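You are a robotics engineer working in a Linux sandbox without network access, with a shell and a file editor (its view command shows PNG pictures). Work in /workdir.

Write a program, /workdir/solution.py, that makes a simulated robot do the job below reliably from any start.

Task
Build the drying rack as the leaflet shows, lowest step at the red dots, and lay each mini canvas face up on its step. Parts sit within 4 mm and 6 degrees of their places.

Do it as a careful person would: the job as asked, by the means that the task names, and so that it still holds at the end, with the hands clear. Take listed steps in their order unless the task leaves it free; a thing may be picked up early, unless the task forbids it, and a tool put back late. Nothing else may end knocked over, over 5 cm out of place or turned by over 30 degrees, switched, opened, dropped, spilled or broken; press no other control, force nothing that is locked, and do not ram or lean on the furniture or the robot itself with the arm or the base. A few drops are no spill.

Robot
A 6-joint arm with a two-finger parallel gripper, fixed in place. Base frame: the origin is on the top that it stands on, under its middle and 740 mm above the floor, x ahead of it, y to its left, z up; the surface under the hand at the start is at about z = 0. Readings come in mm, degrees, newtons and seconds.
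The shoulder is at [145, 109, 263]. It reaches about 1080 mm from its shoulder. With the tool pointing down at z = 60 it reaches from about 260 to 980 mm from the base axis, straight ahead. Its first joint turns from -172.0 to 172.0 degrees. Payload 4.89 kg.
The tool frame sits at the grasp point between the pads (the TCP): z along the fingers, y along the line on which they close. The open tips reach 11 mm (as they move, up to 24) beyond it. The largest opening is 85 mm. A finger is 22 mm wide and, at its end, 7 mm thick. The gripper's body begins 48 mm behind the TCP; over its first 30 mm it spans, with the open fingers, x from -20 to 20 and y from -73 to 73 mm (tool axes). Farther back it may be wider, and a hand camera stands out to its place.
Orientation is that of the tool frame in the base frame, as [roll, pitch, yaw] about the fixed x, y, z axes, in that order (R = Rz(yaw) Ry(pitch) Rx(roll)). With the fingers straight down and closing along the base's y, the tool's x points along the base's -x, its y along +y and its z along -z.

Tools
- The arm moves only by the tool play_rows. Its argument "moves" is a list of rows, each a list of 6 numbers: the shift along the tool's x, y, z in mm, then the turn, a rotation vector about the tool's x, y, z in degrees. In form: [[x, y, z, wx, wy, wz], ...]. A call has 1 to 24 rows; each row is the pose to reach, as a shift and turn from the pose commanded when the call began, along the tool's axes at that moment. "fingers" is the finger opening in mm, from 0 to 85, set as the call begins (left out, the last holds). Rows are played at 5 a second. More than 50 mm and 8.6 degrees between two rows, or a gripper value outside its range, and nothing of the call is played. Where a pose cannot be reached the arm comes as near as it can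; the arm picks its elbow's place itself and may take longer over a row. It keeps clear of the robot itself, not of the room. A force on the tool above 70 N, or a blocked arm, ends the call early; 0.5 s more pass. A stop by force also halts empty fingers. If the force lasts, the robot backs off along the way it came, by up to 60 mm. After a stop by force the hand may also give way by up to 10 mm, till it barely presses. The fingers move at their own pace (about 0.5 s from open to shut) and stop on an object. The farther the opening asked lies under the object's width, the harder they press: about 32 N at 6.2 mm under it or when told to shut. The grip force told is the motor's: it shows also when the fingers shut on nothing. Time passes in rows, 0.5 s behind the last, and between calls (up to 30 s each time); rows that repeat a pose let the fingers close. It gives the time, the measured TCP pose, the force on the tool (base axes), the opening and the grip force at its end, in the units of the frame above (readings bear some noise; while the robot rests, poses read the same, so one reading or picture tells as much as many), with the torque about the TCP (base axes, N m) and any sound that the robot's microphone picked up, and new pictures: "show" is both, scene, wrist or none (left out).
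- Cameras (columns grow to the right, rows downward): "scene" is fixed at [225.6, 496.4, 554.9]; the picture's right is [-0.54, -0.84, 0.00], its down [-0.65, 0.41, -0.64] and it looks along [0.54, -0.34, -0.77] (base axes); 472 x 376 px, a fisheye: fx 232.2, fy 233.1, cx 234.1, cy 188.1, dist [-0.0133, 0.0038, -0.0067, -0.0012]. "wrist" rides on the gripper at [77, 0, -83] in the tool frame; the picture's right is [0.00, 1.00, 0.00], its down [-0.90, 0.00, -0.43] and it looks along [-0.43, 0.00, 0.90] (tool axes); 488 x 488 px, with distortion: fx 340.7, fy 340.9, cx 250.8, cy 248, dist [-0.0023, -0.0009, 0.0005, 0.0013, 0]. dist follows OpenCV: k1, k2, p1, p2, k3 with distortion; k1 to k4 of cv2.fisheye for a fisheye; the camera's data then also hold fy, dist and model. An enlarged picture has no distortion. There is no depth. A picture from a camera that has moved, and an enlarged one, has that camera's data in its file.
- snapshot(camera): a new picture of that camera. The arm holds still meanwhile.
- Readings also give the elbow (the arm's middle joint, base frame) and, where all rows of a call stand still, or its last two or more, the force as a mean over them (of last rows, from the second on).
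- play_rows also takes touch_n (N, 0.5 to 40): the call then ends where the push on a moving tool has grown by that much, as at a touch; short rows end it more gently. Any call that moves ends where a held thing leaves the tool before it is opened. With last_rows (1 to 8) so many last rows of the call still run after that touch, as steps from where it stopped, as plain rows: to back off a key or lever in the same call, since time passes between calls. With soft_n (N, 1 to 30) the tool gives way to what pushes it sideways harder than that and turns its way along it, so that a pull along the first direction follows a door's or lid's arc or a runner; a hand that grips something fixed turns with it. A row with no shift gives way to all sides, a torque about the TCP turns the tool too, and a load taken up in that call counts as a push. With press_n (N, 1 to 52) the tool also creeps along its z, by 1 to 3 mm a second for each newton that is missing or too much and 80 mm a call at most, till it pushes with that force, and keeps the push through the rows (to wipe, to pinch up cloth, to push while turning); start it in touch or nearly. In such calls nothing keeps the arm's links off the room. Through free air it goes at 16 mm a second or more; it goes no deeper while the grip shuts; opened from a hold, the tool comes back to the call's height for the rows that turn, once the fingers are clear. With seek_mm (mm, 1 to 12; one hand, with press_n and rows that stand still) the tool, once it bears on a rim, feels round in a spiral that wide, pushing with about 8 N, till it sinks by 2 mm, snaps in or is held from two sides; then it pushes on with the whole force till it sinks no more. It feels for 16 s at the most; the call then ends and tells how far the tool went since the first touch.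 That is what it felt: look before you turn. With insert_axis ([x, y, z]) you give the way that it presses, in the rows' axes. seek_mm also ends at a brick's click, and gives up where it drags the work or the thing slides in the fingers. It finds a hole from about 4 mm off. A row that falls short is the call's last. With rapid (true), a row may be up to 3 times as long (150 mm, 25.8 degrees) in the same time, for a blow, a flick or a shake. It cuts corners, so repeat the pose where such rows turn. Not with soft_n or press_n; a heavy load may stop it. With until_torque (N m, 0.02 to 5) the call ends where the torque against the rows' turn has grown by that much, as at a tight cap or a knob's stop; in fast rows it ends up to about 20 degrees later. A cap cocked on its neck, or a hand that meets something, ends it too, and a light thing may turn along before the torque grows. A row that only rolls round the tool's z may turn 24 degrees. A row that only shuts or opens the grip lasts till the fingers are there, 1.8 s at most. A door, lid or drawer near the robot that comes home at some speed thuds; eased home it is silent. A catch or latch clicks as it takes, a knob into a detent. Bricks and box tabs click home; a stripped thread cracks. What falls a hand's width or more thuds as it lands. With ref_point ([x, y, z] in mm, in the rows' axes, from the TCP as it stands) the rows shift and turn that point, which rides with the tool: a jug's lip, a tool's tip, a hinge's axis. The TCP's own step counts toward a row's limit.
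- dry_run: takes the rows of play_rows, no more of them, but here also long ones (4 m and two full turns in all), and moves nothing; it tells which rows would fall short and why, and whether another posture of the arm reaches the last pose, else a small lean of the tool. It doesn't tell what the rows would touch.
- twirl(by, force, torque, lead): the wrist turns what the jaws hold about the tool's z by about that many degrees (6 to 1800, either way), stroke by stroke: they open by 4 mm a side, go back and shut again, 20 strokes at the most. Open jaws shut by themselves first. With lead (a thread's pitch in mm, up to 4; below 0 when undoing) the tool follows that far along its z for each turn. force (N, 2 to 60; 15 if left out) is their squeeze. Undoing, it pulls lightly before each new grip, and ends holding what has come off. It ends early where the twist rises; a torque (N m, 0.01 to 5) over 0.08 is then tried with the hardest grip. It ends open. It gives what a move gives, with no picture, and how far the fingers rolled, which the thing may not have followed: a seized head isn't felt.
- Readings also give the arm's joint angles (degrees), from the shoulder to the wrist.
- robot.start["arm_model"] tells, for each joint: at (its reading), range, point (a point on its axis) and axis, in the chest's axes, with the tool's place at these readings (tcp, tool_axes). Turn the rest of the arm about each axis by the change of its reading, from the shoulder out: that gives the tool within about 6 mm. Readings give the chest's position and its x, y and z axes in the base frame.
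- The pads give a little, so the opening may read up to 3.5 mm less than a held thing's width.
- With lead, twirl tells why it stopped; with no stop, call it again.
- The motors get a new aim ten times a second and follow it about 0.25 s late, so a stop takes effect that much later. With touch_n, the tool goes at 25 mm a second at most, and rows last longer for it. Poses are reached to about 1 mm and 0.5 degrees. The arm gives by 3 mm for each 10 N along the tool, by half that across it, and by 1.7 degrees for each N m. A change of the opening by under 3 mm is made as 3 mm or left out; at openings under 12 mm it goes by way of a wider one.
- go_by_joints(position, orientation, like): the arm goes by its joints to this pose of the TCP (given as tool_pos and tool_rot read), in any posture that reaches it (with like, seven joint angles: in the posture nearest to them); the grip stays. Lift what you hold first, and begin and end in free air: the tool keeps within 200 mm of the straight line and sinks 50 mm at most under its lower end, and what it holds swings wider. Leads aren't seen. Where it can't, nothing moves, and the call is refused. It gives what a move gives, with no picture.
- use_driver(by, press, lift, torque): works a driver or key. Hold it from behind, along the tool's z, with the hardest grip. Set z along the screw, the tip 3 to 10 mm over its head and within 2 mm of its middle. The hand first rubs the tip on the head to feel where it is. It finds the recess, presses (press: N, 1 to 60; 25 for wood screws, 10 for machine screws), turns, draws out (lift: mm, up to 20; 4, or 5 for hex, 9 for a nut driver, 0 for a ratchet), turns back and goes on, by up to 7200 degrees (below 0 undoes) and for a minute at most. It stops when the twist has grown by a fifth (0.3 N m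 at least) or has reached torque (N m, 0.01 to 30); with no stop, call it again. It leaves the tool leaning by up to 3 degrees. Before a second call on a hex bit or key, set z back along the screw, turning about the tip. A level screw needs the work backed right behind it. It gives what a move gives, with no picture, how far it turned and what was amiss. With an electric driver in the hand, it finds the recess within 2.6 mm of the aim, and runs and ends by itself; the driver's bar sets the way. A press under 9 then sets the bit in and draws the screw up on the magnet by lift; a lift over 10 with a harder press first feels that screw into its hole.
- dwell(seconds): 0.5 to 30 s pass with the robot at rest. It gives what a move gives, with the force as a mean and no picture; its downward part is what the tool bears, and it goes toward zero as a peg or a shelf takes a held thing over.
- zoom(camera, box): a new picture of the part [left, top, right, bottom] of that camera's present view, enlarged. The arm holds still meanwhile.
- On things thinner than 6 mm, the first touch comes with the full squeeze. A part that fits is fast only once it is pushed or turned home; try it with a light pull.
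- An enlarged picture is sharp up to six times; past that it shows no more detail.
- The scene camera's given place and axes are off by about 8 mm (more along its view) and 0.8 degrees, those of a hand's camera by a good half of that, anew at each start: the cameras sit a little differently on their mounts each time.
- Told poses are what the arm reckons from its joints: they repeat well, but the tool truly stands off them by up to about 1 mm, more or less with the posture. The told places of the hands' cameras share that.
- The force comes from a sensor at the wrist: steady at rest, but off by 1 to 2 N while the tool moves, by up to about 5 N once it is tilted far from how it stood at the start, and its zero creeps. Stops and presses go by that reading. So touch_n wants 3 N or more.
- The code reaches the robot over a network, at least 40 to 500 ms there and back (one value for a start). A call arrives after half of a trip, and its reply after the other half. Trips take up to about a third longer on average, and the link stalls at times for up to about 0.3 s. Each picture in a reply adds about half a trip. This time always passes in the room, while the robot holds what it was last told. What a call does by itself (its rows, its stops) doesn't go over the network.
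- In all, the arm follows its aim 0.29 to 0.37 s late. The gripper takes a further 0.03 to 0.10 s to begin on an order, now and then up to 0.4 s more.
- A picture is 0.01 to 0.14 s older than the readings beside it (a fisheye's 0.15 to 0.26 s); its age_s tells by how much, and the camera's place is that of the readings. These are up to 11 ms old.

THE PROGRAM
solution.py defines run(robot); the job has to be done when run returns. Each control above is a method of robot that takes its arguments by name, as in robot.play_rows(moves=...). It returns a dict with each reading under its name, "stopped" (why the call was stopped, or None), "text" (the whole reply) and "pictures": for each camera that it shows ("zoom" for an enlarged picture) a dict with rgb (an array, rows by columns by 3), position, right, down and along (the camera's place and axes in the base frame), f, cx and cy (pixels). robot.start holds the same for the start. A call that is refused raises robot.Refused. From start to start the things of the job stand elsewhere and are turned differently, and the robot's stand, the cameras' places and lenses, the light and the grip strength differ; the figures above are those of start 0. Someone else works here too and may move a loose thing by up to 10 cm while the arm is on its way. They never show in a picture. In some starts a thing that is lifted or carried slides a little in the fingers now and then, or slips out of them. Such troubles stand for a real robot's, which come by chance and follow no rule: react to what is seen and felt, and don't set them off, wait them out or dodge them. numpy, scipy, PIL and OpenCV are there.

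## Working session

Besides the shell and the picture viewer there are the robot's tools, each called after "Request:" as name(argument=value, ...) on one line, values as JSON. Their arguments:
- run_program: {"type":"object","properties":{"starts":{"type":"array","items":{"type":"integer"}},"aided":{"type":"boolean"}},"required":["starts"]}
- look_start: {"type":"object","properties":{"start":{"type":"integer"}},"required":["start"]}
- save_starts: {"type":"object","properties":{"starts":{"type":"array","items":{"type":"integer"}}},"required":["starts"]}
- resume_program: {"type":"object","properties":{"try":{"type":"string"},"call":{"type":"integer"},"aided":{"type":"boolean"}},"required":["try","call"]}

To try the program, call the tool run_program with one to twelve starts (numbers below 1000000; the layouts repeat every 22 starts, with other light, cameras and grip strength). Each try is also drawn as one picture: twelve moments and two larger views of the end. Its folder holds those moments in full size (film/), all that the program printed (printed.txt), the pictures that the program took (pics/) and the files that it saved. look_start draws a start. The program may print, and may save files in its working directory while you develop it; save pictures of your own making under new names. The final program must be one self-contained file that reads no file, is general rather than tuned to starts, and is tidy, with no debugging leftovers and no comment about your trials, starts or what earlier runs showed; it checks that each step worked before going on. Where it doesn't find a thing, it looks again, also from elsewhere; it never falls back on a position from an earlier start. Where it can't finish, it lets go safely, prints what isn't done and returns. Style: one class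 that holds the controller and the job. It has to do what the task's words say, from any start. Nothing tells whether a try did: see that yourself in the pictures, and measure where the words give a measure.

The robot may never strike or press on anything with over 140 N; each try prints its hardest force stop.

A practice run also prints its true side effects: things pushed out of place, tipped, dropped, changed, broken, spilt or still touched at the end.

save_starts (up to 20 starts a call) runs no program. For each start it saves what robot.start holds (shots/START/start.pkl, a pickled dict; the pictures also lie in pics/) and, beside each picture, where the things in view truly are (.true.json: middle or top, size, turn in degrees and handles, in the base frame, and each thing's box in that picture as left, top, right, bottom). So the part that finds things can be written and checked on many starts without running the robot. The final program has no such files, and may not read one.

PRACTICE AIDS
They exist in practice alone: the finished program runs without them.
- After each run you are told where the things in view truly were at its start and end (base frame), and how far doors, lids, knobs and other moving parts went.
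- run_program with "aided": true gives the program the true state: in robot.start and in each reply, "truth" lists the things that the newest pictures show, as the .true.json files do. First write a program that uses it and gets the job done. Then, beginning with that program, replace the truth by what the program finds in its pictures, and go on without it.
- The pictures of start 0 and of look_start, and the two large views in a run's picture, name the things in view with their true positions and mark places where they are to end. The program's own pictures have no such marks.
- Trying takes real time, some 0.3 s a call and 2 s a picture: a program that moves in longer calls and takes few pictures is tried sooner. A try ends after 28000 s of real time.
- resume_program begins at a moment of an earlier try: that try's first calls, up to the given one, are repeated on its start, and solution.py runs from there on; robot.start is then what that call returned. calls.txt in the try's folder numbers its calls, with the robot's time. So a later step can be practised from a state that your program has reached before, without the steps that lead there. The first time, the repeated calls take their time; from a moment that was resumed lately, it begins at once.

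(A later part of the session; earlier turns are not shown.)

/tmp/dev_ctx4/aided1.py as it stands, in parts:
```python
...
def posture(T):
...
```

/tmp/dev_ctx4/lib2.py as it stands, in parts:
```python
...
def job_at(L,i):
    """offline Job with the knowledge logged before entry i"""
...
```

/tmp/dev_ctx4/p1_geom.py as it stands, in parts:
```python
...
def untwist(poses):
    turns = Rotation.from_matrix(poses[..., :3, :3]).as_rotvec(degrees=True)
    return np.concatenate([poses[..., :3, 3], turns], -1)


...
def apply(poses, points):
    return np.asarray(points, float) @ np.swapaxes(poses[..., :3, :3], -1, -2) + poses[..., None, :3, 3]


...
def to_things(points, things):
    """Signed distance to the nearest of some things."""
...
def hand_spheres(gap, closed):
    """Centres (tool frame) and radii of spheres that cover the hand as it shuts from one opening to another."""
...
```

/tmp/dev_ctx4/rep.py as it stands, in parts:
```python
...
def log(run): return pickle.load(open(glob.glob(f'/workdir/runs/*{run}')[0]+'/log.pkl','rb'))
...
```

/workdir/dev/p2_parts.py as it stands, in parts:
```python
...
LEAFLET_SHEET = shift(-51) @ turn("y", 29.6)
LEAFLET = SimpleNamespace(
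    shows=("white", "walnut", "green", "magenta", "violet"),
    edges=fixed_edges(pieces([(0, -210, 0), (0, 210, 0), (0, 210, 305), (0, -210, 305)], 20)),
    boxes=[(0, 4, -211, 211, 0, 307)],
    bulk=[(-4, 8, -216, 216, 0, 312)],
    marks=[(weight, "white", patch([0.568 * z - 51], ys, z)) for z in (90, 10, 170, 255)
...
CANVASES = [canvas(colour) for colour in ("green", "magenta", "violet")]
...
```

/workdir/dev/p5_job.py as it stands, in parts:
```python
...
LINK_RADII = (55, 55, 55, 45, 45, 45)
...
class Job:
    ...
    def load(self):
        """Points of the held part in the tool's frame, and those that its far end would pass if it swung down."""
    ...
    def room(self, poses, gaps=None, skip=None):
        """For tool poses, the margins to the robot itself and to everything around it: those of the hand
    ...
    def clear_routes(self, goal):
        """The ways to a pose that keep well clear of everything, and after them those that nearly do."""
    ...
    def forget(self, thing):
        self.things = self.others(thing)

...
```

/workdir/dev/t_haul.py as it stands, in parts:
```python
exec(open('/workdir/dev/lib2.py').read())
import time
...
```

```bash
cd /workdir; cat dev/rep.py | head -60; ls runs/039_start54 runs/039_start54/film; cat runs/039_start54/printed.txt | cut -c1-300; sed -n 415,452p runs/039_start54/calls.txt | cut -c1-200
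```

```text
import sys,glob,pickle,re
sys.path.insert(0,'/workdir'); from mont import mont
exec(''.join(open(f'/workdir/dev/{n}.py').read() for n in ('p1_geom','p2_parts','p3_vision','p4_search','p5_job')))
np.set_printoptions(precision=1,suppress=True,linewidth=220)
KIND={k.name:k for k in (TRAY,SIDE,RAIL,*CANVASES)}
KEY={'tray':'drip tray','side':'stepped side','rail':'wooden rail',**{c.name:c.shows[0]+' mini canvas' for c in CANVASES}}
def log(run): return pickle.load(open(glob.glob(f'/workdir/runs/*{run}')[0]+'/log.pkl','rb'))
def tposes(e,name):
    out=[]
    for n,c,y,tilt,ft in e['truth']:
        if n==KEY[name]:
            out.append(shift(*c)@turn('z',y) if name=='rail' else shift(*c)@turn('z',y+180) if 'canvas' in n else shift(c[0],c[1],ft[0])@turn('z',y+90))
    return out
def terr(e,name,T):
    Ts=tposes(e,name)
    if not Ts: return '-'
    X=min((X@turn('z',f) for X in Ts for f in((0,180) if name in('rail','tray') else (0,))),key=lambda X:apart(X,T)[0]+20*norm(X[:3,0]-T[:3,0]))
    d=inv(X)@T; return '[%.1f %.1f %.1f p%.1f y%.1f]'%(*d[:3,3],-np.degrees(np.arcsin(d[2,0])),heading(d))
def view(L,n):
    e=[e for e in L if e['f']=='look' and isinstance(e['x'],dict) and e['x']['n']==n][0];x=e['x']
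    m=[e['x']['mount'] for e in L if e['f']=='find_rack'][-1]
    v=make_view(dict(rgb=cv2.imdecode(x['png'],1),f=x['focal'][0],fy=x['focal'][1],cx=x['centre'][0],cy=x['centre'][1],dist=x['dist']),e['tool'],m,e['gap'])
    v.colours=colours(v,[e['x']['cast'] for e in L if e['f']=='look'][-1]); v.e=e; v.n=n; return v
def draw(v,items=(),k=2,solids=()):
    im=cv2.resize((v.rgb*(.5+.5*v.free[...,None])+(1-v.free[...,None])*[0,0,60]).clip(0,255).astype(np.uint8),None,fx=k,fy=k,interpolation=cv2.INTER_CUBIC)
    for shape,pose,col in items:
        e=apply(pose,np.array(shape.edges(apply(inv(pose),[v.camera[:3,3]])[0]),float))
        ok=~hidden(e.mean(1),v.camera[:3,3],[*solids,*((pose,b) for b in shape.boxes)])
        for a,b in (project(v,e[ok])+.5)*k-.5:
            if min(a.min(),b.min())>-900: cv2.line(im,tuple((16*(a*.8+b*.2)).astype(int)),tuple((16*(b*.8+a*.2)).astype(int)),col,1,cv2.LINE_AA,4)
    return im
def detail(L,a=0,b=10**9):
    last=None
    for i,e in enumerate(L):
        f=e['f']
        if f=='look': last=e
        if not a<=i<b: continue
        if f=='fit':
            if e['kind']!='other' and tuple(e['spread'])!=(6,6,6,5,5,5): print(i,' fit',e['kind'],e['views'],'q%.2f'%e['q'],'moved',untwist(inv(e['guess'])@e['pose']),terr(last,e['kind'],e['pose']))
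        elif f=='search': print(i,' search',e['colour'],e['views'][0],[round(s,2) for _,s in e['r']])
        elif f=='play':
            if e['stopped'] or 'touch_n' in e['x']['opt'] or 'fingers' in e['x']['opt']: print(i,' play',e['x']['opt'],'left',(e['tool']-e['x']['goal'])[:3,3],'gap',e['gap'],e['force'],(e['stopped'] or '')[:40],e['err'] or '')
        elif f=='reachable':
            if e['x'] is not True and L[i-1]['f']!='reachable': print(i,' short',e['x'] and e['x']['text'])
        elif f=='plan' and e['x']['r']: print(i,'PLAN',e['x']['kind'],e['x']['r'][2],'grip',untwist(inv(DOWN)@e['x']['r'][0]),'to',untwist(e['x']['r'][1]),'cpu%.0f'%e['cpu'])
        elif f=='hunt': print(i,' hunt',e['views'],[apply(p,[(0,0,64*(e['kind']=='side'))])[0] for p in e['r']])
        elif f=='recover': print(i,'RECOVER cpu%.0f'%e['cpu'],e['err'] or '',[(apply(p,[(0,0,64*(n=='side'))])[0],'tilt %.0f yaw %.0f'%(np.degrees(np.arccos(p[2,2])),heading(p))) for n,p,pl in e['x']['things'] if n==e['x']['kind'] and not pl],'truth',[t[1:4] for t in e['truth'] if t[0]==KEY[e['x']['kind']]][:2])
        elif f in('seat','do','find_rack','inspect','slide_base') or e['err']: print(i,f.upper(),'t%.0f call %d cpu%.0f'%(e['t'],e['calls'],e['cpu']),e['err'] or '',*([e['x']['ok'],e['x']['left']] if f=='seat' and isinstance(e['x'],dict) else []))
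BASES=[(310,67,0),(310,-133,0),(310,-333,0),(384,55,45),(313,125,45),(243,196,45),(267,-172,-45)]
def end_error(L):
    T=[e['truth'] for e in L if e.get('truth')][-1]; b=[t for t in T if t[0]=='oak base']
    if not b: return '?'
    R=shift(*b[0][1][:2])@turn('z',b[0][2]+90); worst=(0,''); n=0
    for st in leaflet_steps():
        c=apply(R@st.place,[(0,0,{'side':64,'tray':15}.get(st.kind.name,0))])[0]
        d=[norm(c-t[1]) for t in T if t[0]==KEY[st.kind.name]]
        if d and (min(d)<25 or len(d)==sum(x.kind is st.kind for x in leaflet_steps())): n+=1; worst=max(worst,(round(min(d),1),st.kind.name))
    return 'END %d seen worst %.1f %s'%(n,*worst)
def brief(run):
    L=log(run); out=[]; s=''
runs/039_start54:
calls.txt
film
film.png
log.pkl
pics
printed.txt
solution.py

runs/039_start54/film:
00_0s.png
01_56s.png
02_118s.png
03_190s.png
04_303s.png
05_473s.png
06_654s.png
07_856s.png
08_1059s.png
09_1306s.png
10_1611s.png
11_1940s.png
Taking up the green canvas again: there is no clear way
Taking up the violet canvas again: the violet canvas slipped out
Taking up the rail again: there is no clear way
Taking up the rail again: the rail cannot be gripped
Taking up the rail again: the place cannot be looked at
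Taking up the rail again: no rail is to be seen
Taking up the green canvas again: there is no clear way
Not in place: rail, violet canvas
415 858.5 s play_rows
416 861.4 s play_rows
417 862.8 s play_rows
418 865.1 s play_rows
419 865.4 s dry_run
420 869.7 s play_rows
421 869.8 s zoom
422 870.1 s dry_run
423 872.4 s play_rows
424 872.6 s zoom
425 875.1 s play_rows
426 880.4 s dry_run
427 885.9 s play_rows
428 891.4 s play_rows
429 896.9 s play_rows
430 902.4 s play_rows
431 907.8 s play_rows
432 909.1 s play_rows
433 911.0 s play_rows
434 911.2 s snapshot
435 912.8 s play_rows
436 917.1 s play_rows
437 919.2 s play_rows
438 921.5 s play_rows
439 921.6 s snapshot
440 922.5 s dry_run
441 928.0 s play_rows
442 933.5 s play_rows
443 938.8 s play_rows
444 939.9 s play_rows
445 940.0 s snapshot
446 941.5 s play_rows
447 944.6 s play_rows
448 947.3 s play_rows
449 948.8 s play_rows
450 950.9 s play_rows
451 951.2 s dry_run
452 956.7 s play_rows
```

```bash
cd /workdir; cat > /tmp/a.py <<'E'
exec(open('/workdir/dev/lib2.py').read())
L=log('039_start54')
np.set_printoptions(precision=1,suppress=True,linewidth=200)
prev=None
for i,e in enumerate(L):
    for t in e.get('truth') or []:
        if 'leaf' in t[0]:
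            if prev is None or np.abs(np.subtract(prev[1],t[1])).max()>0.5: print(i,e['t'],e['f'],t)
            prev=t
for i in range(745,790):
    e=L[i]
    if e['f'] in('play','look','travel'): print(i,e['f'],round(e['t'],1),e['calls'],untwist(e['tool']),e['tool'][:3,2],e['force'],[t[0][:8] for t in e['truth']] if e['f']=='look' else '')
E
python3 /tmp/a.py
```

```text
0 1.9 play ('leaflet', [593.0, 226.0, 133.0], -43.0, 0, [0.0, 265.0])
780 939.9 play ('leaflet', [504.0, 222.0, 106.0], -60.0, 86, [0.0, 212.0])
1758 1912.1 play ('leaflet', [460.0, 263.0, 115.0], -64.0, 81, [-1.0, 230.0])
1764 1915.5 play ('leaflet', [461.0, 263.0, 114.0], -64.0, 81, [-1.0, 229.0])
1765 1918.3 play ('leaflet', [463.0, 263.0, 113.0], -63.0, 82, [-1.0, 227.0])
1767 1919.8 play ('leaflet', [466.0, 264.0, 112.0], -62.0, 83, [-1.0, 224.0])
745 play 865.1 418 [ 272.7   64.6  159.9  -62.4 -151.1   -9.5] [-0.2  0.2 -1. ] [0.2, -0.5, 0.1] 
748 play 869.7 420 [ 301.3  167.2  333.7   38.3 -171.7   15.9] [-0.  -0.2 -1. ] [-0.2, -0.9, 0.0] 
749 travel 869.7 420 [ 301.3  167.2  333.7   38.3 -171.7   15.9] [-0.  -0.2 -1. ] [-0.2, -0.9, 0.0] 
750 look 869.7 421 [ 301.3  167.2  333.7   38.3 -171.7   15.9] [-0.  -0.2 -1. ] [-0.2, -0.9, 0.0] ['drip tra', 'stepped ', 'stepped ', 'wooden r', 'wooden r', 'wooden r', 'wooden r', 'wooden r', 'wooden r', 'green mi', 'magenta ', 'violet m', 'oak base', 'side sta', 'leaflet']
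752 play 872.4 423 [ 413.9  130.2  316.7   36.7 -148.2   -5.4] [-0.5 -0.  -0.9] [-0.8, -1.4, -0.1] 
753 travel 872.4 423 [ 413.9  130.2  316.7   36.7 -148.2   -5.4] [-0.5 -0.  -0.9] [-0.8, -1.4, -0.1] 
754 look 872.4 424 [ 413.9  130.2  316.7   36.7 -148.2   -5.4] [-0.5 -0.  -0.9] [-0.8, -1.4, -0.1] ['drip tra', 'stepped ', 'stepped ', 'wooden r', 'wooden r', 'wooden r', 'wooden r', 'wooden r', 'wooden r', 'green mi', 'magenta ', 'violet m', 'leaflet', 'oak base', 'side sta']
762 play 875.1 425 [ 413.9  130.2  316.8   36.7 -148.3   -5.4] [-0.5 -0.  -0.9] [-0.9, -1.5, 0.0] 
764 play 909.1 432 [ 790.2   28.5   77.8 -173.8  -46.2    0.1] [-0.  0. -1.] [-0.4, -0.7, 0.3] 
765 travel 909.1 432 [ 790.2   28.5   77.8 -173.8  -46.2    0.1] [-0.  0. -1.] [-0.4, -0.7, 0.3] 
766 play 911.0 433 [ 789.6   27.6   46.9 -173.8  -46.2    0.1] [-0.  0. -1.] [0.3, -0.5, 1.1] 
767 look 911.0 434 [ 789.6   27.6   46.9 -173.8  -46.2    0.1] [-0.  0. -1.] [0.3, -0.5, 1.1] ['drip tra', 'stepped ', 'stepped ', 'wooden r', 'wooden r', 'wooden r', 'wooden r', 'wooden r', 'wooden r', 'green mi', 'magenta ', 'violet m', 'leaflet']
770 play 912.8 435 [ 789.6   26.5   47.5 -173.8  -46.2    0.1] [-0.  0. -1.] [0.1, -0.8, 0.4] 
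771 play 917.1 436 [ 789.1   26.5   22.8 -173.8  -46.2    0.1] [-0.  0. -1.] [1.0, -0.7, 0.7] 
772 play 919.2 437 [ 789.1   26.6   23.1 -173.8  -46.2    0.1] [-0.  0. -1.] [1.0, -0.7, 0.1] 
773 play 921.5 438 [ 789.    25.9   57.  -173.8  -46.2    0.1] [-0.  0. -1.] [0.4, -0.3, -0.3] 
775 look 921.5 439 [ 789.    25.9   57.  -173.8  -46.2    0.1] [-0.  0. -1.] [0.4, -0.3, -0.3] ['drip tra', 'stepped ', 'stepped ', 'wooden r', 'wooden r', 'wooden r', 'wooden r', 'wooden r', 'wooden r', 'green mi', 'magenta ', 'violet m', 'leaflet']
780 play 939.9 444 [ 333.9  103.8  258.5 -166.3   68.9   -0. ] [ 0.  0. -1.] [0.1, -0.6, 0.5] 
781 travel 939.9 444 [ 333.9  103.8  258.5 -166.3   68.9   -0. ] [ 0.  0. -1.] [0.1, -0.6, 0.5] 
782 look 939.9 445 [ 333.9  103.8  258.5 -166.3   68.9   -0. ] [ 0.  0. -1.] [0.1, -0.6, 0.5] ['drip tra', 'stepped ', 'stepped ', 'wooden r', 'wooden r', 'wooden r', 'wooden r', 'wooden r', 'wooden r', 'green mi', 'magenta ', 'violet m', 'oak base', 'leaflet', 'side sta']
786 play 941.5 446 [ 335.8  103.6  258.7 -164.5   67.3    7.7] [-0.1  0.1 -1. ] [-0.4, -0.4, -0.1] 
787 play 944.6 447 [ 335.1  103.5  147.8 -164.3   67.2    7.8] [-0.1  0.1 -1. ] [0.4, -0.8, -0.2] 
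788 play 947.3 448 [ 335.8  103.   137.  -164.4   67.3    8.2] [-0.1  0.1 -1. ] [0.5, 0.2, -0.1] 
```

```bash
cd /workdir; cat dev/t_haul.py; cat > /tmp/a.py <<'E'
exec(open('/workdir/dev/lib2.py').read())
L=log('039_start54')
j=job_at(L,761)
m=[t for t in j.things if t.kind is CANVASES[1]][0]
j.forget(m)
g=[e for e in L[:780] if e['f']=='feel_grip'][-1]
j.held=SimpleNamespace(kind=m.kind,grip=g['x']['grip'],gaps=(61,50.8)); j.aim=j.tool=g['tool']; j.gap=g['gap']
goal=L[780]['x']['goal']
lf=[t for t in j.things if t.kind is LEAFLET][0]
print(untwist(lf.pose@inv(LEAFLET_SHEET)), L[780]['x']['n'])
p=next(j.clear_routes(goal)); print(len(p))
F=inv(lf.pose@inv(LEAFLET_SHEET))
for k,q in enumerate(p[::3]):
    own,links=posture(q[None],j.hub)
    pts=np.vstack([apply(q,j.load()[0]),apply(q,hand_spheres(j.gap,j.gap)[0])])
    loc=apply(F,pts)
    print(k*3,q[:3,3],j.room(q[None]).ravel(),'leaf frame x',loc[:,0].min().round(),loc[:,0].max().round(),'y',loc[:,1].min().round(),loc[:,1].max().round(),'z',loc[:,2].min().round(), 'links',(to_things(links,[lf])-LINK_RADII).min().round())
E
python3 /tmp/a.py
```

```text
exec(open('/workdir/dev/lib2.py').read())
import time
for run in sys.argv[1:]:
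    L=log(run); out=[]
    for i,e in enumerate(L):
        if e['f']=='plan' and e['x']['r']: P=e
        if e['f']=='pick' and not e['err']:
            k=next((n for n in range(i,len(L)) if L[n]['f']=='feel_grip'),None)
            if k is None or not isinstance(L[k]['x'],dict): continue
            j=job_at(L,k); kind=KIND[P['x']['kind']]
            c=[t for t in j.things if t.kind is kind]
            if c: j.forget(min(c,key=lambda t:apart(t.pose,P['x']['pose'])[0]))
            j.held=SimpleNamespace(kind=kind,grip=L[k]['x']['grip'],gaps=P['x']['r'][3])
            t0=time.process_time(); a=j.aim; j.aim=j.raised(a); g0=shift(z=kind.lift)@P['x']['r'][1]@inv(j.held.grip); g=j.raised(g0)
            p=next(j.clear_routes(g),None)
            out.append('%s +%.0f/+%.0f %s %.0fs'%(kind.name[:3],j.aim[2,3]-a[2,3],g[2,3]-g0[2,3],'NOWAY' if p is None else 'z%.0f n%d'%(p[:,2,3].max(),len(p)),time.process_time()-t0))
    print(run,' | '.join(out),flush=True)
[561.9 196.5   0.   -0.    0.   47.7] 71
71
0 [777.7  25.5  62.5] [134.3 -64.1] leaf frame x -84.0 95.0 y -326.0 -218.0 z 40.0 links 79.0
3 [698.5  22.7 101.3] [139.7 -25.4] leaf frame x -139.0 40.0 y -270.0 -161.0 z 79.0 links 145.0
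6 [613.6  19.7 142.8] [147.3  16.1] leaf frame x -199.0 -20.0 y -209.0 -100.0 z 120.0 links 214.0
9 [528.8  16.7 184.2] [157.3  57.6] leaf frame x -258.0 -79.0 y -148.0 -40.0 z 162.0 links 283.0
12 [443.9  13.6 225.7] [115.2  35.3] leaf frame x -318.0 -139.0 y -87.0 21.0 z 203.0 links 350.0
15 [364.7  10.8 264.5] [98.9 28.9] leaf frame x -373.0 -194.0 y -31.0 78.0 z 242.0 links 409.0
18 [353.3  12.8 270. ] [96.2 37.9] leaf frame x -382.0 -198.0 y -22.0 82.0 z 248.0 links 416.0
21 [353.   18.8 270. ] [112.2  36.4] leaf frame x -381.0 -193.0 y -18.0 87.0 z 248.0 links 414.0
24 [352.6  24.7 270. ] [111.6  34.3] leaf frame x -375.0 -195.0 y -25.0 89.0 z 248.0 links 412.0
27 [352.   30.7 270. ] [114.1  33.2] leaf frame x -360.0 -205.0 y -42.0 97.0 z 248.0 links 410.0
30 [351.3  36.6 270. ] [119.5  33. ] leaf frame x -335.0 -212.0 y -51.0 117.0 z 248.0 links 409.0
33 [350.5  42.6 270. ] [116.5  32.1] leaf frame x -308.0 -204.0 y -52.0 131.0 z 248.0 links 407.0
36 [349.6  48.5 270. ] [104.7  31.1] leaf frame x -305.0 -200.0 y -51.0 137.0 z 248.0 links 405.0
39 [348.5  54.3 270. ] [99.8 31.1] leaf frame x -299.0 -186.0 y -46.0 136.0 z 248.0 links 404.0
42 [347.4  60.2 270. ] [101.5  24.9] leaf frame x -297.0 -161.0 y -30.0 128.0 z 248.0 links 402.0
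45 [346.1  66.  270. ] [108.7  19.3] leaf frame x -310.0 -143.0 y -6.0 119.0 z 248.0 links 401.0
48 [344.7  71.9 270. ] [110.2  20.5] leaf frame x -316.0 -134.0 y 25.0 129.0 z 248.0 links 400.0
51 [343.2  77.6 270. ] [108.4  18.6] leaf frame x -315.0 -127.0 y 29.0 134.0 z 248.0 links 399.0
54 [341.5  83.4 270. ] [106.5  18.4] leaf frame x -307.0 -124.0 y 36.0 147.0 z 248.0 links 398.0
57 [339.8  89.1 270. ] [104.5  18.4] leaf frame x -291.0 -131.0 y 41.0 175.0 z 248.0 links 396.0
60 [337.9  94.8 270. ] [102.4  18.6] leaf frame x -273.0 -147.0 y 30.0 195.0 z 248.0 links 395.0
63 [335.9 100.4 270. ] [95.  23.2] leaf frame x -275.0 -170.0 y 25.0 206.0 z 248.0 links 394.0
66 [334.4 104.5 270. ] [79.5 25.2] leaf frame x -273.0 -169.0 y 26.0 213.0 z 248.0 links 394.0
69 [334.4 104.5 260.1] [79.8 21. ] leaf frame x -273.0 -169.0 y 26.0 213.0 z 238.0 links 388.0
```

View /workdir/runs/039_start54/film/08_1059s.png

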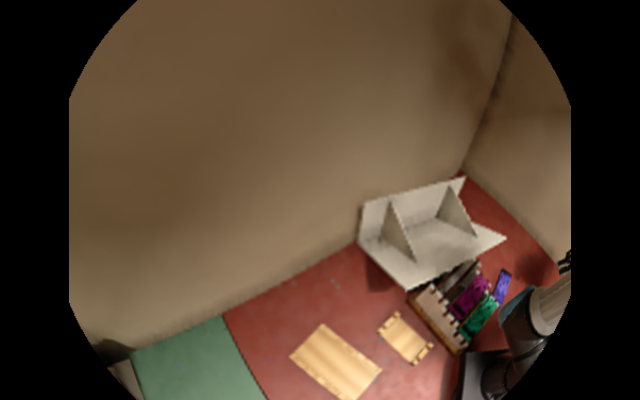

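```bash
cd /workdir; python3 - <<'E'
import json,glob
for f in glob.glob('shots/10/pics/*.true.json')[:1]+glob.glob('start0/pics/*scene*.true.json'):
    d=json.load(open(f))
    for t in (d if isinstance(d,list) else d.get('things',d)):
        if 'leaf' in str(t): print(t)
E
ls shots | head -30; cat dev/ed.py; cat dev/build.sh; cat dev/mk.py
```

```text
0
1
10
11
12
13
14
15
16
17
18
19
2
3
4
5
6
7
8
9
import re
class F:
    def __init__(s,n): s.p='/workdir/dev/'+n+'.py'; s.s=open(s.p).read()
    def __enter__(s): return s
    def __exit__(s,t,*a):
        if t is None: open(s.p,'w').write(s.s)
    def rep(s,a,b):
        assert s.s.count(a)==1,(s.s.count(a),a); s.s=s.s.replace(a,b)
    def func(s,name,new):
        a=s.s.index(f'    def {name}('); m=re.search(r'\n\n(    def |    # ---|\ndef )',s.s[a:])
        s.s=s.s[:a]+new.strip('\n')+s.s[a+m.start():]
    def top(s,name,new):
        a=s.s.index(f'\ndef {name}(')+1; m=re.search(r'\n\n\n',s.s[a:]+'\n\n')
        s.s=s.s[:a]+new.strip('\n')+s.s[a+m.start():]
#!/bin/sh
# build.sh [final]
cd /workdir/dev
cat p1_geom.py p2_parts.py p3_vision.py p4_search.py p5_job.py > ../solution.py
[ "$1" = final ] || cat hooks.py >> ../solution.py
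cd .. && python3 -c "import solution" && rm -rf __pycache__ && wc -l solution.py
"""mk.py RUN|- IDX 'extra code' : builds solution.py with hooks; with RUN, embeds the state after log entry IDX and prints the call"""
import subprocess,base64,zlib
exec(open('/workdir/dev/lib2.py').read())
subprocess.run('/workdir/dev/build.sh',check=True); out=open('/workdir/solution.py','a')
if sys.argv[1]!='-':
    L=log(sys.argv[1]); i=int(sys.argv[2]); j=job_at(L,i+1); e=L[i]
    name=lambda k:getattr(k,'name','base' if k is BASE else 'stand' if k is STAND else 'leaflet')
    st=dict(calls=e['calls'],mount=j.mount,cast=j.cast,table=j.table,walls=j.walls,bare=j.bare.astype(np.uint8),hints=e['x'].get('hints',{}),readings=dict(stopped=None,tool_pos=list(e['tool'][:3,3]),tool_rot=list(Rotation.from_matrix(e['tool'][:3,:3]).as_euler('xyz',True)),finger_gap=e['gap'],ft_force=[0,0,0],time=e['t']),
        things=[(name(t.kind),t.pose,any(s.thing is t for s in j.steps)) for t in j.things])
    out.write('STATE = %r\n'%base64.b64encode(zlib.compress(pickle.dumps(st)))); print('resume at call',e['calls'],e['f'],e['x'].get('kind'))
if len(sys.argv)>3: out.write(sys.argv[3]+'\n')
```

```bash
cd /workdir; cat dev/p3_vision.py; cat dev/p4_search.py
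```

```text
# ---------------------------------------------------------------- pictures

def camera_pose(picture):
    pose = shift(*picture["position"])
    axes = np.array([picture["right"], picture["down"], picture["along"]]).T
    pose[:3, :3] = Rotation.from_matrix(axes).as_matrix()
    return pose


def make_view(picture, tool, mount, gap):
    """A picture of the hand's camera with its lens, its place and the pixels that the fingers leave free."""
    view = SimpleNamespace(
        rgb=np.asarray(picture["rgb"], np.float32), tool=tool, camera=tool @ mount, dist=picture.get("dist"),
        focal=np.array([picture["f"], picture.get("fy", picture["f"])]),
        centre=np.array([picture["cx"], picture["cy"]]))
    free = np.zeros(view.rgb.shape[:2], np.uint8)
    free[2:-2, 2:-2] = 1
    half, tip = gap / 2, tip_reach(gap)
    pad = [(12, half - 0.3, tip + 1.5), (12, half + 8.5, tip + 1.5), (12, half - 0.3, tip - 42), (14, half + 16, tip - 32)]
    links = [(16, half + 3, tip - 36), (16, half + 22, tip - 33), (20, 6, -72), (18, half + 40, tip - 50), (20, 75, -70)]
    for corners, side in product((pad, links), (-1, 1)):
        corners = np.concatenate([np.multiply(corners, [x, side, 1]) for x in (-1, 1)])
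        pixels = project(view, apply(tool, corners))
        cv2.fillConvexPoly(free, cv2.convexHull(pixels.astype(np.int32)), 0)
    view.free = free.astype(np.float32)
    return view


def project(view, points):
    local = (points - view.camera[:3, 3]) @ view.camera[:3, :3]
    x, y = (np.clip(local[..., k] / np.maximum(local[..., 2], 1), -3, 3) for k in (0, 1))
    if view.dist is not None:
        k1, k2, p1, p2 = view.dist[:4]
        square = np.minimum(x * x + y * y, 2)
        gain = 1 + k1 * square + k2 * square ** 2
        x, y = (x * gain + 2 * p1 * x * y + p2 * (square + 2 * x * x),
                y * gain + 2 * p2 * x * y + p1 * (square + 2 * y * y))
    return np.where(local[..., 2:] > 1, np.stack([x, y], -1) * view.focal + view.centre, -1e4)


def sample(image, pixels):
    """An image's values at any array of pixel places; zero outside it."""
    flat = pixels.reshape(-1, 2).astype(np.float32)
    grid = np.resize(flat, (len(flat) // 1024 + 1, 1024, 2))
    values = cv2.remap(image, grid, None, cv2.INTER_LINEAR)
    return values.reshape((-1,) + image.shape[2:])[:len(flat)].reshape(pixels.shape[:-1] + image.shape[2:])


def first_hit(points, eye, solids):
    """At what share of the way from the eye to each point a solid, given as a pose and a box, comes first."""
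    shares = np.full(len(points), np.inf)
    for pose, box in solids:
        start, ends = apply(inv(pose), [eye]), apply(inv(pose), points)
        ray = ends - start + 1e-9
        low, high = (np.add(box[0::2], 0.3) - start) / ray, (np.add(box[1::2], -0.3) - start) / ray
        enters, leaves = np.maximum(np.minimum(low, high).max(1), 0), np.maximum(low, high).min(1)
        shares = np.where(enters < leaves, np.minimum(shares, enters), shares)
    return shares


def hidden(points, eye, solids):
    return first_hit(points, eye, solids) < 1


# ---------------------------------------------------------------- fitting a shape's edges to pictures

def probe(view, shape, pose, frame, spread, solids):
    """For each visible piece of a shape's edges: how it moves across itself in the picture when
    the shape moves in the given frame, and the offsets and strengths of the colour steps near it."""
    eye = view.camera[:3, 3]
    local = shape.edges(apply(inv(pose), [eye])[0])
    middles = apply(pose, local.mean(1))
    ends, pixels = project(view, apply(pose, local)), project(view, middles)
    along = ends[:, 1] - ends[:, 0]
    seen = (sample(view.free, pixels) > 0.9) & (norm(along, axis=1) > 1.5)
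    seen &= ~hidden(middles, eye, [*solids, *((pose, box) for box in shape.boxes)])
    local, middles, pixels, along = local[seen], middles[seen], pixels[seen], along[seen]
    normals = unit(along[:, ::-1] * [1, -1])
    nudged = apply(frame @ twist(0.05 * np.eye(6)) @ inv(frame), middles)
    slopes = dot(project(view, nudged) - pixels, normals).T / 0.05
    reach = int(np.clip(np.max(norm(slopes * spread, axis=1), initial=0) + 7, 8, 70))
    across = np.arange(-reach, reach + 0.1, 0.5)
    places = (pixels[:, None, None] + across[:, None, None] * normals[:, None, None]
              + np.linspace(-0.42, 0.42, 9)[:, None] * along[:, None, None])
    profile = sample(view.rgb, places).mean(2)
    steps = norm(gaussian_filter1d(profile, 1.5, axis=1, order=1), axis=-1)
    steps /= gaussian_filter1d(profile.mean(-1), 8, axis=1) + 30
    before, here, after = steps[:, :-2], steps[:, 1:-1], steps[:, 2:]
    peaks = (here > before) & (here >= after) & (sample(view.free, places[:, 1:-1, 4]) > 0.9)
    strengths = np.where(peaks, here / (here + 0.04), 0)
    offsets = across[1:-1] + 0.25 * np.clip((after - before) / np.maximum(2 * here - before - after, 1e-9), -1, 1)
    best = np.argsort(-strengths, axis=1)[:, :10]
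    return SimpleNamespace(points=local.mean(1), pixels=pixels, normals=normals, slopes=slopes,
                           offsets=np.take_along_axis(offsets, best, 1),
                           strengths=np.take_along_axis(strengths, best, 1))


def match(found, moved, width):
    """The offset of the step that best explains each piece, and how well it does."""
    agreement = found.strengths * np.exp(-0.5 * ((found.offsets - moved[:, None]) / width) ** 2)
    return np.take_along_axis(found.offsets, agreement.argmax(1)[:, None], 1)[:, 0], agreement.max(1)


def best_step(found, spread, pull, random):
    """The motion within the spread that lays most pieces on colour steps, by a narrowing random search."""
    grid = np.arange(-72, 72.1, 0.5)
    rows = np.arange(len(found.slopes))
    steps = np.vstack([np.zeros(6), random.uniform(-1, 1, (4000, 6)) * spread])
    scale = np.maximum(np.sqrt((found.slopes ** 2).mean(0)), 1e-3)
    widest = np.clip(np.max(scale * spread) / 7, 1.2, 5)
    for width in np.geomspace(widest, 0.9, 5):
        table = (found.strengths[:, None] * np.exp(
            -0.5 * ((found.offsets[:, None] - grid[:, None]) / width) ** 2)).max(-1)
        cells = np.clip(np.rint((steps @ found.slopes.T + 72) * 2), 0, len(grid) - 1).astype(int)
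        scores = table[rows, cells].mean(1) - pull(steps)
        leaders = steps[np.argsort(-scores)[:40]]
        jitter = random.normal(size=(30, 40, 6)) * np.minimum(0.6 * width / scale, 0.3 * spread)
        steps = np.vstack([leaders, (leaders + jitter).reshape(-1, 6)])
    return leaders[0]


def fit(views, shape, guess, spread, solids=(), frame=None):
    """The pose near a guess at which a shape's edges lie on those in the views, and the share that do.
    The spread tells how far it may be from the guess along and about the axes of the frame."""
    frame = guess if frame is None else frame
    spread, random = np.maximum(spread, 1e-3), np.random.default_rng(0)

    def pose_at(total):
        return frame @ twist(total) @ inv(frame) @ guess

    def pull(totals):
        return 0.015 * ((totals / spread) ** 2).sum(-1)

    def refine(total, share):
        probes = [probe(view, shape, pose_at(total), frame @ twist(total), share * spread, solids) for view in views]
        found = SimpleNamespace(**{key: np.concatenate([vars(one)[key] for one in probes]) for key in vars(probes[0])})
        if len(found.slopes) < 8:
            return total, 0.0
        step = best_step(found, share * spread, lambda steps: pull(total + steps), random) if share else np.zeros(6)
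        for width in (1.5, 1.1, 0.9, 0.9):
            offsets, weights = match(found, found.slopes @ step, width)
            weighted = found.slopes.T * weights
            step = np.linalg.solve(weighted @ found.slopes + np.diag(4 / spread ** 2),
                                   weighted @ offsets - 4 * total / spread ** 2)
        return untwist(twist(total) @ twist(step)), match(found, found.slopes @ step, 0.9)[1].mean()

    total = refine(refine(np.zeros(6), 1)[0], 0.35)[0]
    lengthwise = np.r_[(inv(frame) @ pose_at(total))[:3, 0], 0, 0, 0]
    reach = min(norm(lengthwise * spread), 24 if shape is RAIL else 6)
    trials = [refine(total + lengthwise * x, 0) for x in (0, *np.arange(-reach, reach + 0.1, 0.75))]
    total, quality = refine(max(trials, key=lambda trial: trial[1] - pull(trial[0]))[0], 0)
    return pose_at(total), quality


def refit(views, shape, guess, usual, unusual, solids=(), frame=None):
    """Like fit within the usual spread, unless a pose within the unusual one is clearly better."""
    near, far = (fit(views, shape, guess, spread, solids, frame) for spread in (usual, unusual))
    return far if far[1] > near[1] + 0.07 else near


def further_along(views, shape, pose, solids):
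    """The pose, or one elsewhere along the shape's length where the long edges fit as well and the ends clearly better."""
    def support(one):
        probes = [probe(view, shape, one, one, 0, solids) for view in views]
        return sum((match(found, np.zeros(len(found.slopes)), 1.2)[1] - 0.35).sum() for found in probes)

    guess = max((pose @ shift(way * x) for way in (-1, 1) for x in np.r_[4:24, 24:105:4]), key=support)
    other = fit(views, shape, guess, (4, 1.5, 0, 0, 0, 1), solids)[0]
    return other if support(other) > support(pose) + 1.2 * len(views) and apart(pose, other)[0] > 3 else pose


def calibrate(views, mount, rack):
    """The camera's true place on the hand and the rack's pose, from views of the base out of several postures,
    and how well each view agrees."""
    poses = [fit([view], BASE, rack, (16, 16, 8, 0.5, 0.5, 4))[0] for view in views]
    values = np.zeros(12)
    expected = np.array([6, 6, 6, 0.6, 0.6, 0.6, 20, 20, 3, 0.05, 0.05, 5])

    def misses(values, probes):
        for view in views:
            view.camera = view.tool @ mount @ twist(values[:6])
        pose = rack @ twist(values[6:])
        return np.concatenate([weights * (dot(project(view, apply(pose, found.points)) - found.pixels, found.normals) - offsets)
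                               for view, (found, offsets, weights) in zip(views, probes)])

    for _ in range(3):
        probes = [probe(view, BASE_OUTLINE, pose, pose, 0, ()) for view, pose in zip(views, poses)]
        probes = [(found, *match(found, np.zeros(len(found.slopes)), 1.2)) for found in probes]
        values = least_squares(lambda v: np.r_[misses(v, probes), 0.3 * v / expected], values,
                               loss="soft_l1", f_scale=0.3).x
        poses = [rack @ twist(values[6:])] * len(views)
    misses(values, probes)
    return mount @ twist(values[:6]), poses[0], np.array([weights.mean() for _, _, weights in probes])


# ---------------------------------------------------------------- finding things by their colours

CELL, EDGE_MARGIN = 3.0, 18
CORNER = np.array([-480.0, -1080.0])
CELLS = np.stack(np.meshgrid(np.arange(530), np.arange(720), indexing="ij"), -1)


def ramp(values, none, full):
    return np.clip((values - none) / (full - none), 0, 1)


def chroma(rgb):
    logs = np.log(cv2.GaussianBlur(rgb, (0, 0), 0.7) + 6)
    return logs[..., 0] - logs[..., 1], logs[..., 1] - logs[..., 2]


def colour_cast(views):
    """How much yellower than usual the red table top looks."""
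    red, yellow = np.concatenate([np.reshape(chroma(view.rgb), (2, -1)) for view in views], 1)
    table = (red > 0.4) & (yellow > -0.1) & (yellow < 0.6 * red)
    return np.median(yellow[table]) - 0.19 if table.any() else 0.0


def colours(view, cast):
    """For each colour that matters, how surely each pixel has it."""
    red, yellow = chroma(view.rgb)
    red, yellow = red - 0.06, yellow - 0.09 - cast
    hue, strength, light = np.degrees(np.arctan2(yellow, red)), np.hypot(red, yellow), view.rgb.mean(-1)

    def hues(low, high, least):
        return ramp(hue, low - 4, low + 4) * ramp(hue, high + 4, high - 4) * ramp(strength, 0.75 * least, 1.25 * least)

    contrast = np.log((light + 10) / (cv2.GaussianBlur(light, (0, 0), view.focal[0] / 40) + 10))
    wood, white = hues(25, 80, 0.16), ramp(strength, 0.24, 0.14) * ramp(light, 50, 100)
    alone = ramp(cv2.GaussianBlur(wood, (0, 0), view.focal[0] / 20), 0.45, 0.3)
    maps = dict(red=hues(-12, 23, 0.2), wood=wood, walnut=wood * np.maximum(ramp(contrast, 0.1, -0.2), alone),
                white=white, bright=white * ramp(contrast, 0, 0.3), black=ramp(contrast, -0.1, -0.6),
                green=ramp(red, -0.3, -0.6), magenta=hues(-58, -20, 0.4), violet=hues(-115, -60, 0.25))
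    return {name: values.astype(np.float32) for name, values in maps.items()}


def uncovered(view, solids):
    """The pixels that show neither the fingers nor one of the solids."""
    mask = view.free.copy()
    for pose, box in solids:
        corners = project(view, apply(pose, list(product(box[0:2], box[2:4], box[4:6]))))
        if corners.min() > -5e3:
            cv2.fillConvexPoly(mask, cv2.convexHull(corners.astype(np.int32)), 0)
    return mask


def top_map(views, masks, colour, height):
    """A colour's share on a level plane, cell by cell, as all the views see it."""
    total, weight = np.zeros((2,) + CELLS.shape[:2], np.float32)
    for view, mask in zip(views, masks):
        points = np.c_[view.camera[:2, 3] + 100 * np.array(list(product((-1, 1), (-1, 1)))), [height] * 4]
        points[:, :2] += view.camera[:2, 2] * (height - view.camera[2, 3]) / view.camera[2, 2]
        to_pixels = cv2.getPerspectiveTransform(
            ((points[:, :2] - CORNER) / CELL)[:, ::-1].astype(np.float32), project(view, points).astype(np.float32))
        layers = cv2.warpPerspective(np.dstack([view.colours[colour] * mask, mask]), to_pixels, total.shape[::-1],
                                     flags=cv2.INTER_LINEAR | cv2.WARP_INVERSE_MAP)
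        offsets = CELLS * CELL + CORNER - view.camera[:2, 3]
        nearness = (offsets @ view.camera[:2, 2] + (height - view.camera[2, 3]) * view.camera[2, 2] > 0) / (
            1 + (norm(offsets, axis=-1) / 300) ** 4)
        total += layers[..., 0] * nearness
        weight += layers[..., 1] * nearness
    return total / np.maximum(weight, 1e-3)


def table_top(views):
    """The convex outline of the red table top and, cell by cell, the distance to what is not bare table."""
    table = top_map(views, [view.free for view in views], "red", 0) > 0.6
    table = cv2.morphologyEx(table.astype(np.uint8), cv2.MORPH_OPEN, np.ones((7, 7), np.uint8))
    _, labels, sizes, _ = cv2.connectedComponentsWithStats(table)
    places = CELLS[(table > 0) & (sizes[labels, cv2.CC_STAT_AREA] > 600)] * CELL + CORNER
    hull = cv2.convexHull(np.vstack([places, [(0, 0), (1, 0), (0, 1)]]).astype(np.float32))
    bare = cv2.distanceTransform(cv2.morphologyEx(table, cv2.MORPH_CLOSE, np.ones((7, 7), np.uint8)), cv2.DIST_L2, 5)
    return cv2.approxPolyDP(hull, 8, True)[:, 0].astype(float), CELL * bare


def inside(outline, points):
    """How far points lie within a convex outline that runs anticlockwise."""
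    inward = unit(np.roll(outline, -1, 0) - outline)[:, ::-1] * [-1, 1]
    return (points[..., :2] @ inward.T - dot(outline, inward)).min(-1)


def share(views, colour, points, solids=(), unseen=0.0):
    """How much of a colour the views show at those of the points that they can see."""
    total, weight = unseen, 1.0
    for view in views:
        pixels = project(view, points)
        seen = sample(view.free, pixels) * ~hidden(points, view.camera[:3, 3], solids)
        total += seen @ sample(view.colours[colour], pixels)
        weight += seen.sum()
    return total / weight


def search(views, marks, height, outline, solids=(), count=1, stride=1):
    """The best level poses, with their scores, for a thing told by marks: each a weight, a colour and points.
    The first mark must hold near the thing's origin."""
    masks = [uncovered(view, solids) for view in views]
    maps = {key: top_map(views, masks, *key) for key in {(colour, height + points[0, 2]) for _, colour, points in marks}}
    likely = cv2.blur(maps[marks[0][1], height + marks[0][2][0, 2]], (3, 3))[::stride, ::stride] > 0.25
    cells = CELLS[::stride, ::stride][likely]
    cells = cells[inside(outline, cells * CELL + CORNER) > EDGE_MARGIN]
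    angles = np.arange(-180, 180, 3.0)
    scores = np.zeros((len(cells), len(angles)), np.float32)
    starts = cells @ [CELLS.shape[1], 1]
    for weight, colour, points in marks:
        values = maps[colour, height + points[0, 2]].ravel()
        for k, angle in enumerate(angles):
            offsets = np.rint(apply(turn("z", angle), points)[:, :2] / CELL).astype(int) @ [CELLS.shape[1], 1]
            scores[:, k] += weight * values.take(starts[:, None] + offsets, mode="clip").mean(1)
    found = []
    while len(found) < count and scores.size and scores.max() > 0:
        cell, k = np.unravel_index(scores.argmax(), scores.shape)
        found.append((shift(*(cells[cell] * CELL + CORNER), height) @ turn("z", angles[k]), float(scores[cell, k])))
        local = apply(inv(found[-1][0]), np.c_[cells * CELL + CORNER, np.zeros(len(cells))])
        scores[np.all(abs(local[:, :2]) < abs(np.vstack([mark[2] for mark in marks])[:, :2]).max(0) + 8, axis=1)] = 0
    return found


def skin(kind):
    """Points on a part's faces and their outward normals, each as long as the area that it stands for."""
    points, normals = [], []
    for box, axis, end in product(kind.bulk, range(3), (0, 1)):
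        low, size = np.array(box[0::2]), np.subtract(box[1::2], box[0::2])
        shares = [(np.arange(count) + 0.5) / count for count in np.ceil(size / 15)]
        shares[axis] = [end]
        face = low + size * list(product(*shares))
        points += list(face)
        normals += [np.eye(3)[axis] * (2 * end - 1) * size.prod() / size[axis] / len(face)] * len(face)
    return np.array(points), np.array(normals)


def evidence(view, kind, things):
    """For every other pixel of a view: its ray, how far that runs to the table or a known thing, and how it
    speaks for or against the top and the underside of an unknown part of the kind."""
    rows, columns = np.indices(view.free.shape)[:, ::2, ::2]
    rays = np.dstack([(np.dstack([columns, rows]) - view.centre) / view.focal, np.ones(rows.shape)])
    rays, eye = unit(rays.reshape(-1, 3)) @ view.camera[:3, :3].T, view.camera[:3, 3]
    depths = [first_hit(eye + rays, eye, [(thing.pose, box) for box in thing.kind.bulk]) for thing in things]
    depths = np.reshape(depths + [eye[2] / np.maximum(-rays[:, 2], 0.05)], (-1,) + rows.shape)
    layers = [depths.min(0)]
    for colour in kind.shows[0], kind.shows[-1]:
        known = np.uint8([colour in thing.kind.shows for thing in things] + [False])[depths.argmin(0)]
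        votes = 2 * ramp(cv2.GaussianBlur(view.colours[colour], (0, 0), 2.5), 0.1, 0.6)[::2, ::2] - 1
        votes = np.where(cv2.dilate(known, np.ones((3, 3), np.uint8)), np.minimum(votes, 0), votes)
        layers.append(cv2.GaussianBlur(votes * view.free[::2, ::2], (0, 0), 1.5))
    return SimpleNamespace(view=view, rays=rays, layers=np.dstack(layers).astype(np.float32))


def votes_under(clues, points, normals, poses):
    """For poses of a skin: the votes of the pixels that it covers in all views, the most they could be,
    and how near it comes to what lies behind it."""
    places, facing = apply(poses, points), normals @ np.swapaxes(poses[:, :3, :3], 1, 2)
    total, most, gap = 0, 0, np.inf
    for clue in clues:
        to_eye = clue.view.camera[:3, 3] - places
        distance = norm(to_eye, axis=-1)
        depth, top, under = np.moveaxis(sample(clue.layers, project(clue.view, places) / 2), -1, 0)
        areas = np.maximum(dot(facing, to_eye), 0) / distance ** 3
        total += (areas * np.where(normals[:, 2] < 0, under, top) * (distance < depth + 4)).sum(1)
        most += areas.sum(1)
        gap = np.minimum(gap, abs(depth - distance).min(1))
    return total, most, gap


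def cover(clues, kind, poses):
    """How well poses of a part's middle fill a patch of its colour that ends with it, and the most they could.
    Poses in the air or in the table count less."""
    points, normals = skin(kind)
    points = points - points.mean(0)
    scale = 1 + 24 / np.ptp(points, axis=0)
    total, most, gap = votes_under(clues, points, normals, poses)
    wider, widest, _ = votes_under(clues, points * scale, normals * scale.prod() / scale, poses)
    apart_from_rest = ramp((wider - total) / (widest - most), 0.7, -0.5)
    rests = ramp(gap, 70, 20) * ramp(apply(poses, points)[..., 2].min(1), -40, 0)
    return np.minimum(total, total * apart_from_rest * rests), most


def hunt(clues, kind, outline, distinct):
    """Likely poses of a part that may lie anyhow, best first and distinct by so many millimetres."""
    random = np.random.default_rng(0)
    points, seeds = skin(kind)[0], []
    for clue in clues:
        depth, top, under = clue.layers.reshape(-1, 3).T
        places = clue.view.camera[:3, 3] + clue.rays * (depth - 160 * random.random(len(depth)) ** 2)[:, None]
        seeds += list(places[(np.maximum(top, under) > 0.5) & (inside(outline, places) > EDGE_MARGIN)])
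    if not seeds:
        return []
    turns = np.c_[90 * random.integers(4, size=12000) + random.normal(0, 15, 12000),
                  random.normal(0, 15, 12000) + random.choice([0, 0, 0, 90], 12000), random.uniform(0, 360, 12000)]
    poses = twist(np.c_[random.choice(seeds, 12000), Rotation.from_euler("xyz", turns, True).as_rotvec(True)])
    scores = np.concatenate([cover(clues, kind, some)[0] for some in np.split(poses, 6)])
    for keep, size in zip(np.geomspace(200, 24, 16).astype(int), np.geomspace(14, 1, 16)):
        steps = random.normal(0, size, (keep, 24, 6)) * (random.random((keep, 24, 6)) < 0.6) * (np.arange(24) > 0)[:, None]
        families = poses[np.argsort(-scores)[:keep], None] @ twist(steps.reshape(-1, 6)).reshape(keep, 24, 4, 4)
        trials = cover(clues, kind, families.reshape(-1, 4, 4))[0].reshape(keep, 24)
        poses, scores = families[np.arange(keep), trials.argmax(1)], trials.max(1)
    found = []
    poses = poses[np.argsort(-scores)]
    for pose in poses[inside(outline, poses[:, :3, 3]) > EDGE_MARGIN] @ shift(*-points.mean(0)):
        twins = np.reshape([other @ flip for other in found for _, flip in kind.flips], (-1, 4, 4))
        if plausible(clues, kind, pose) and (norm(apply(pose - twins, points), axis=-1).max(-1) > distinct).all():
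            found.append(pose)
    return found


def plausible(clues, kind, pose):
    total, most = cover(clues, kind, pose[None] @ shift(*skin(kind)[0].mean(0)))
    return total[0] > 0.06 * most[0]


def free_fit(views, kind, guess, things):
    """Like fit, for a part that may lie at any slant. It is begun afresh several times; level poses
    count a little more, and poses that cut into other things less."""
    points, random = skin(kind)[0], np.random.default_rng(0)
    middle, solids = shift(*points.mean(0)), [(thing.pose, box) for thing in things for box in thing.kind.boxes]

    def settle(frame, spread):
        pose, quality = fit(views, kind, frame @ inv(middle), spread, solids, shift(*frame[:3, 3]))
        depth = -to_things(apply(pose, points), things).min()
        return pose, quality + 0.04 * (abs(pose[2, :3]).max() > 0.9995) - 0.02 * max(depth - 2.5, 0)

    frame = guess @ middle
    steepest = frame[:3, abs(frame[2, :3]).argmax()]
    level = frame.copy()
    level[:3, :3] = Rotation.align_vectors([UP * np.sign(steepest[2])], [steepest])[0].as_matrix() @ frame[:3, :3]
    tried = [settle(level @ shift(x), (6, 6, 8, 0, 0, 4)) for x in (-4, 4)]
    tried += [settle(frame @ turn("x", roll), (6, 6, 6, 5, 5, 5)) for roll in (0, 14, -14)]
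    for size in (4, 4, 3, 2):
        frame = max(tried, key=itemgetter(1))[0] @ middle
        tried.append(settle(frame @ twist(random.normal(0, size, 6)), (6, 6, 6, 5, 5, 5)))
    return max(tried, key=itemgetter(1))
```

```bash
cd /workdir; ls shots/10 shots/10/pics; grep -h -i -A22 '"leaflet"' shots/10/pics/*scene*.true.json | tr -d ' \n' | cut -c1-500; echo; python3 - <<'E'
import json,glob
for f in glob.glob('shots/10/pics/*.true.json')[:1]:
    d=json.load(open(f)); print(type(d), str(d)[:300])
E
```

```text
shots/10:
pics
start.pkl

shots/10/pics:
000_scene.json
000_scene.png
000_scene.true.json
000_wrist.json
000_wrist.png
000_wrist.true.json

<class 'dict'> {'time_s': 0.0, 'things': [{'name': 'drip tray', 'centre': [467.0, -24.0, 15.0], 'size': [152.0, 200.0, 30.0], 'yaw': -46.0, 'tilt': 0, 'foot_top_z': [0.0, 30.0]}, {'name': 'stepped side', 'centre': [183.0, 298.0, 72.0], 'size': [9.0, 216.0, 128.0], 'yaw': -38.0, 'tilt': 0, 'foot_top_z': [8.0, 136.0
```

```bash
cd /workdir; python3 - <<'E'
import json,glob
for f in sorted(glob.glob('shots/*/pics/*.true.json')):
    d=json.load(open(f))
    for t in d['things']:
        if t['name']=='leaflet': print(f[6:9],t['centre'],t['size'],t['yaw']); break
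E
```

```text
0/p [563.0, -11.0, 133.0] [420.0, 193.0, 265.0] -86.0
0/p [563.0, -11.0, 133.0] [420.0, 193.0, 265.0] -86.0
1/p [579.0, -214.0, 133.0] [420.0, 193.0, 265.0] -90.0
1/p [579.0, -214.0, 133.0] [420.0, 193.0, 265.0] -90.0
11/ [536.0, 245.0, 133.0] [420.0, 193.0, 265.0] -44.0
11/ [536.0, 245.0, 133.0] [420.0, 193.0, 265.0] -44.0
12/ [551.0, -25.0, 133.0] [420.0, 193.0, 265.0] -90.0
12/ [551.0, -25.0, 133.0] [420.0, 193.0, 265.0] -90.0
14/ [584.0, 7.0, 133.0] [420.0, 193.0, 265.0] -90.0
14/ [584.0, 7.0, 133.0] [420.0, 193.0, 265.0] -90.0
15/ [511.0, 299.0, 133.0] [420.0, 193.0, 265.0] -42.0
15/ [511.0, 299.0, 133.0] [420.0, 193.0, 265.0] -42.0
16/ [575.0, -26.0, 133.0] [420.0, 193.0, 265.0] -90.0
16/ [575.0, -26.0, 133.0] [420.0, 193.0, 265.0] -90.0
17/ [395.0, -413.0, 133.0] [420.0, 193.0, 265.0] -136.0
17/ [395.0, -413.0, 133.0] [420.0, 193.0, 265.0] -136.0
18/ [562.0, -380.0, 133.0] [420.0, 193.0, 265.0] -88.0
18/ [562.0, -380.0, 133.0] [420.0, 193.0, 265.0] -88.0
19/ [463.0, 357.0, 133.0] [420.0, 193.0, 265.0] -43.0
19/ [463.0, 357.0, 133.0] [420.0, 193.0, 265.0] -43.0
2/p [549.0, 276.0, 133.0] [420.0, 193.0, 265.0] -45.0
2/p [549.0, 276.0, 133.0] [420.0, 193.0, 265.0] -45.0
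3/p [573.0, -95.0, 133.0] [420.0, 193.0, 265.0] -87.0
3/p [573.0, -95.0, 133.0] [420.0, 193.0, 265.0] -87.0
4/p [574.0, 6.0, 133.0] [420.0, 193.0, 265.0] -91.0
4/p [574.0, 6.0, 133.0] [420.0, 193.0, 265.0] -91.0
5/p [621.0, 181.0, 133.0] [420.0, 193.0, 265.0] -50.0
5/p [621.0, 181.0, 133.0] [420.0, 193.0, 265.0] -50.0
6/p [564.0, -261.0, 133.0] [420.0, 193.0, 265.0] -86.0
6/p [564.0, -261.0, 133.0] [420.0, 193.0, 265.0] -86.0
7/p [568.0, -259.0, 133.0] [420.0, 193.0, 265.0] -90.0
7/p [568.0, -259.0, 133.0] [420.0, 193.0, 265.0] -90.0
8/p [478.0, 331.0, 133.0] [420.0, 193.0, 265.0] -42.0
8/p [478.0, 331.0, 133.0] [420.0, 193.0, 265.0] -42.0
9/p [538.0, 276.0, 133.0] [420.0, 193.0, 265.0] -48.0
9/p [538.0, 276.0, 133.0] [420.0, 193.0, 265.0] -48.0
```

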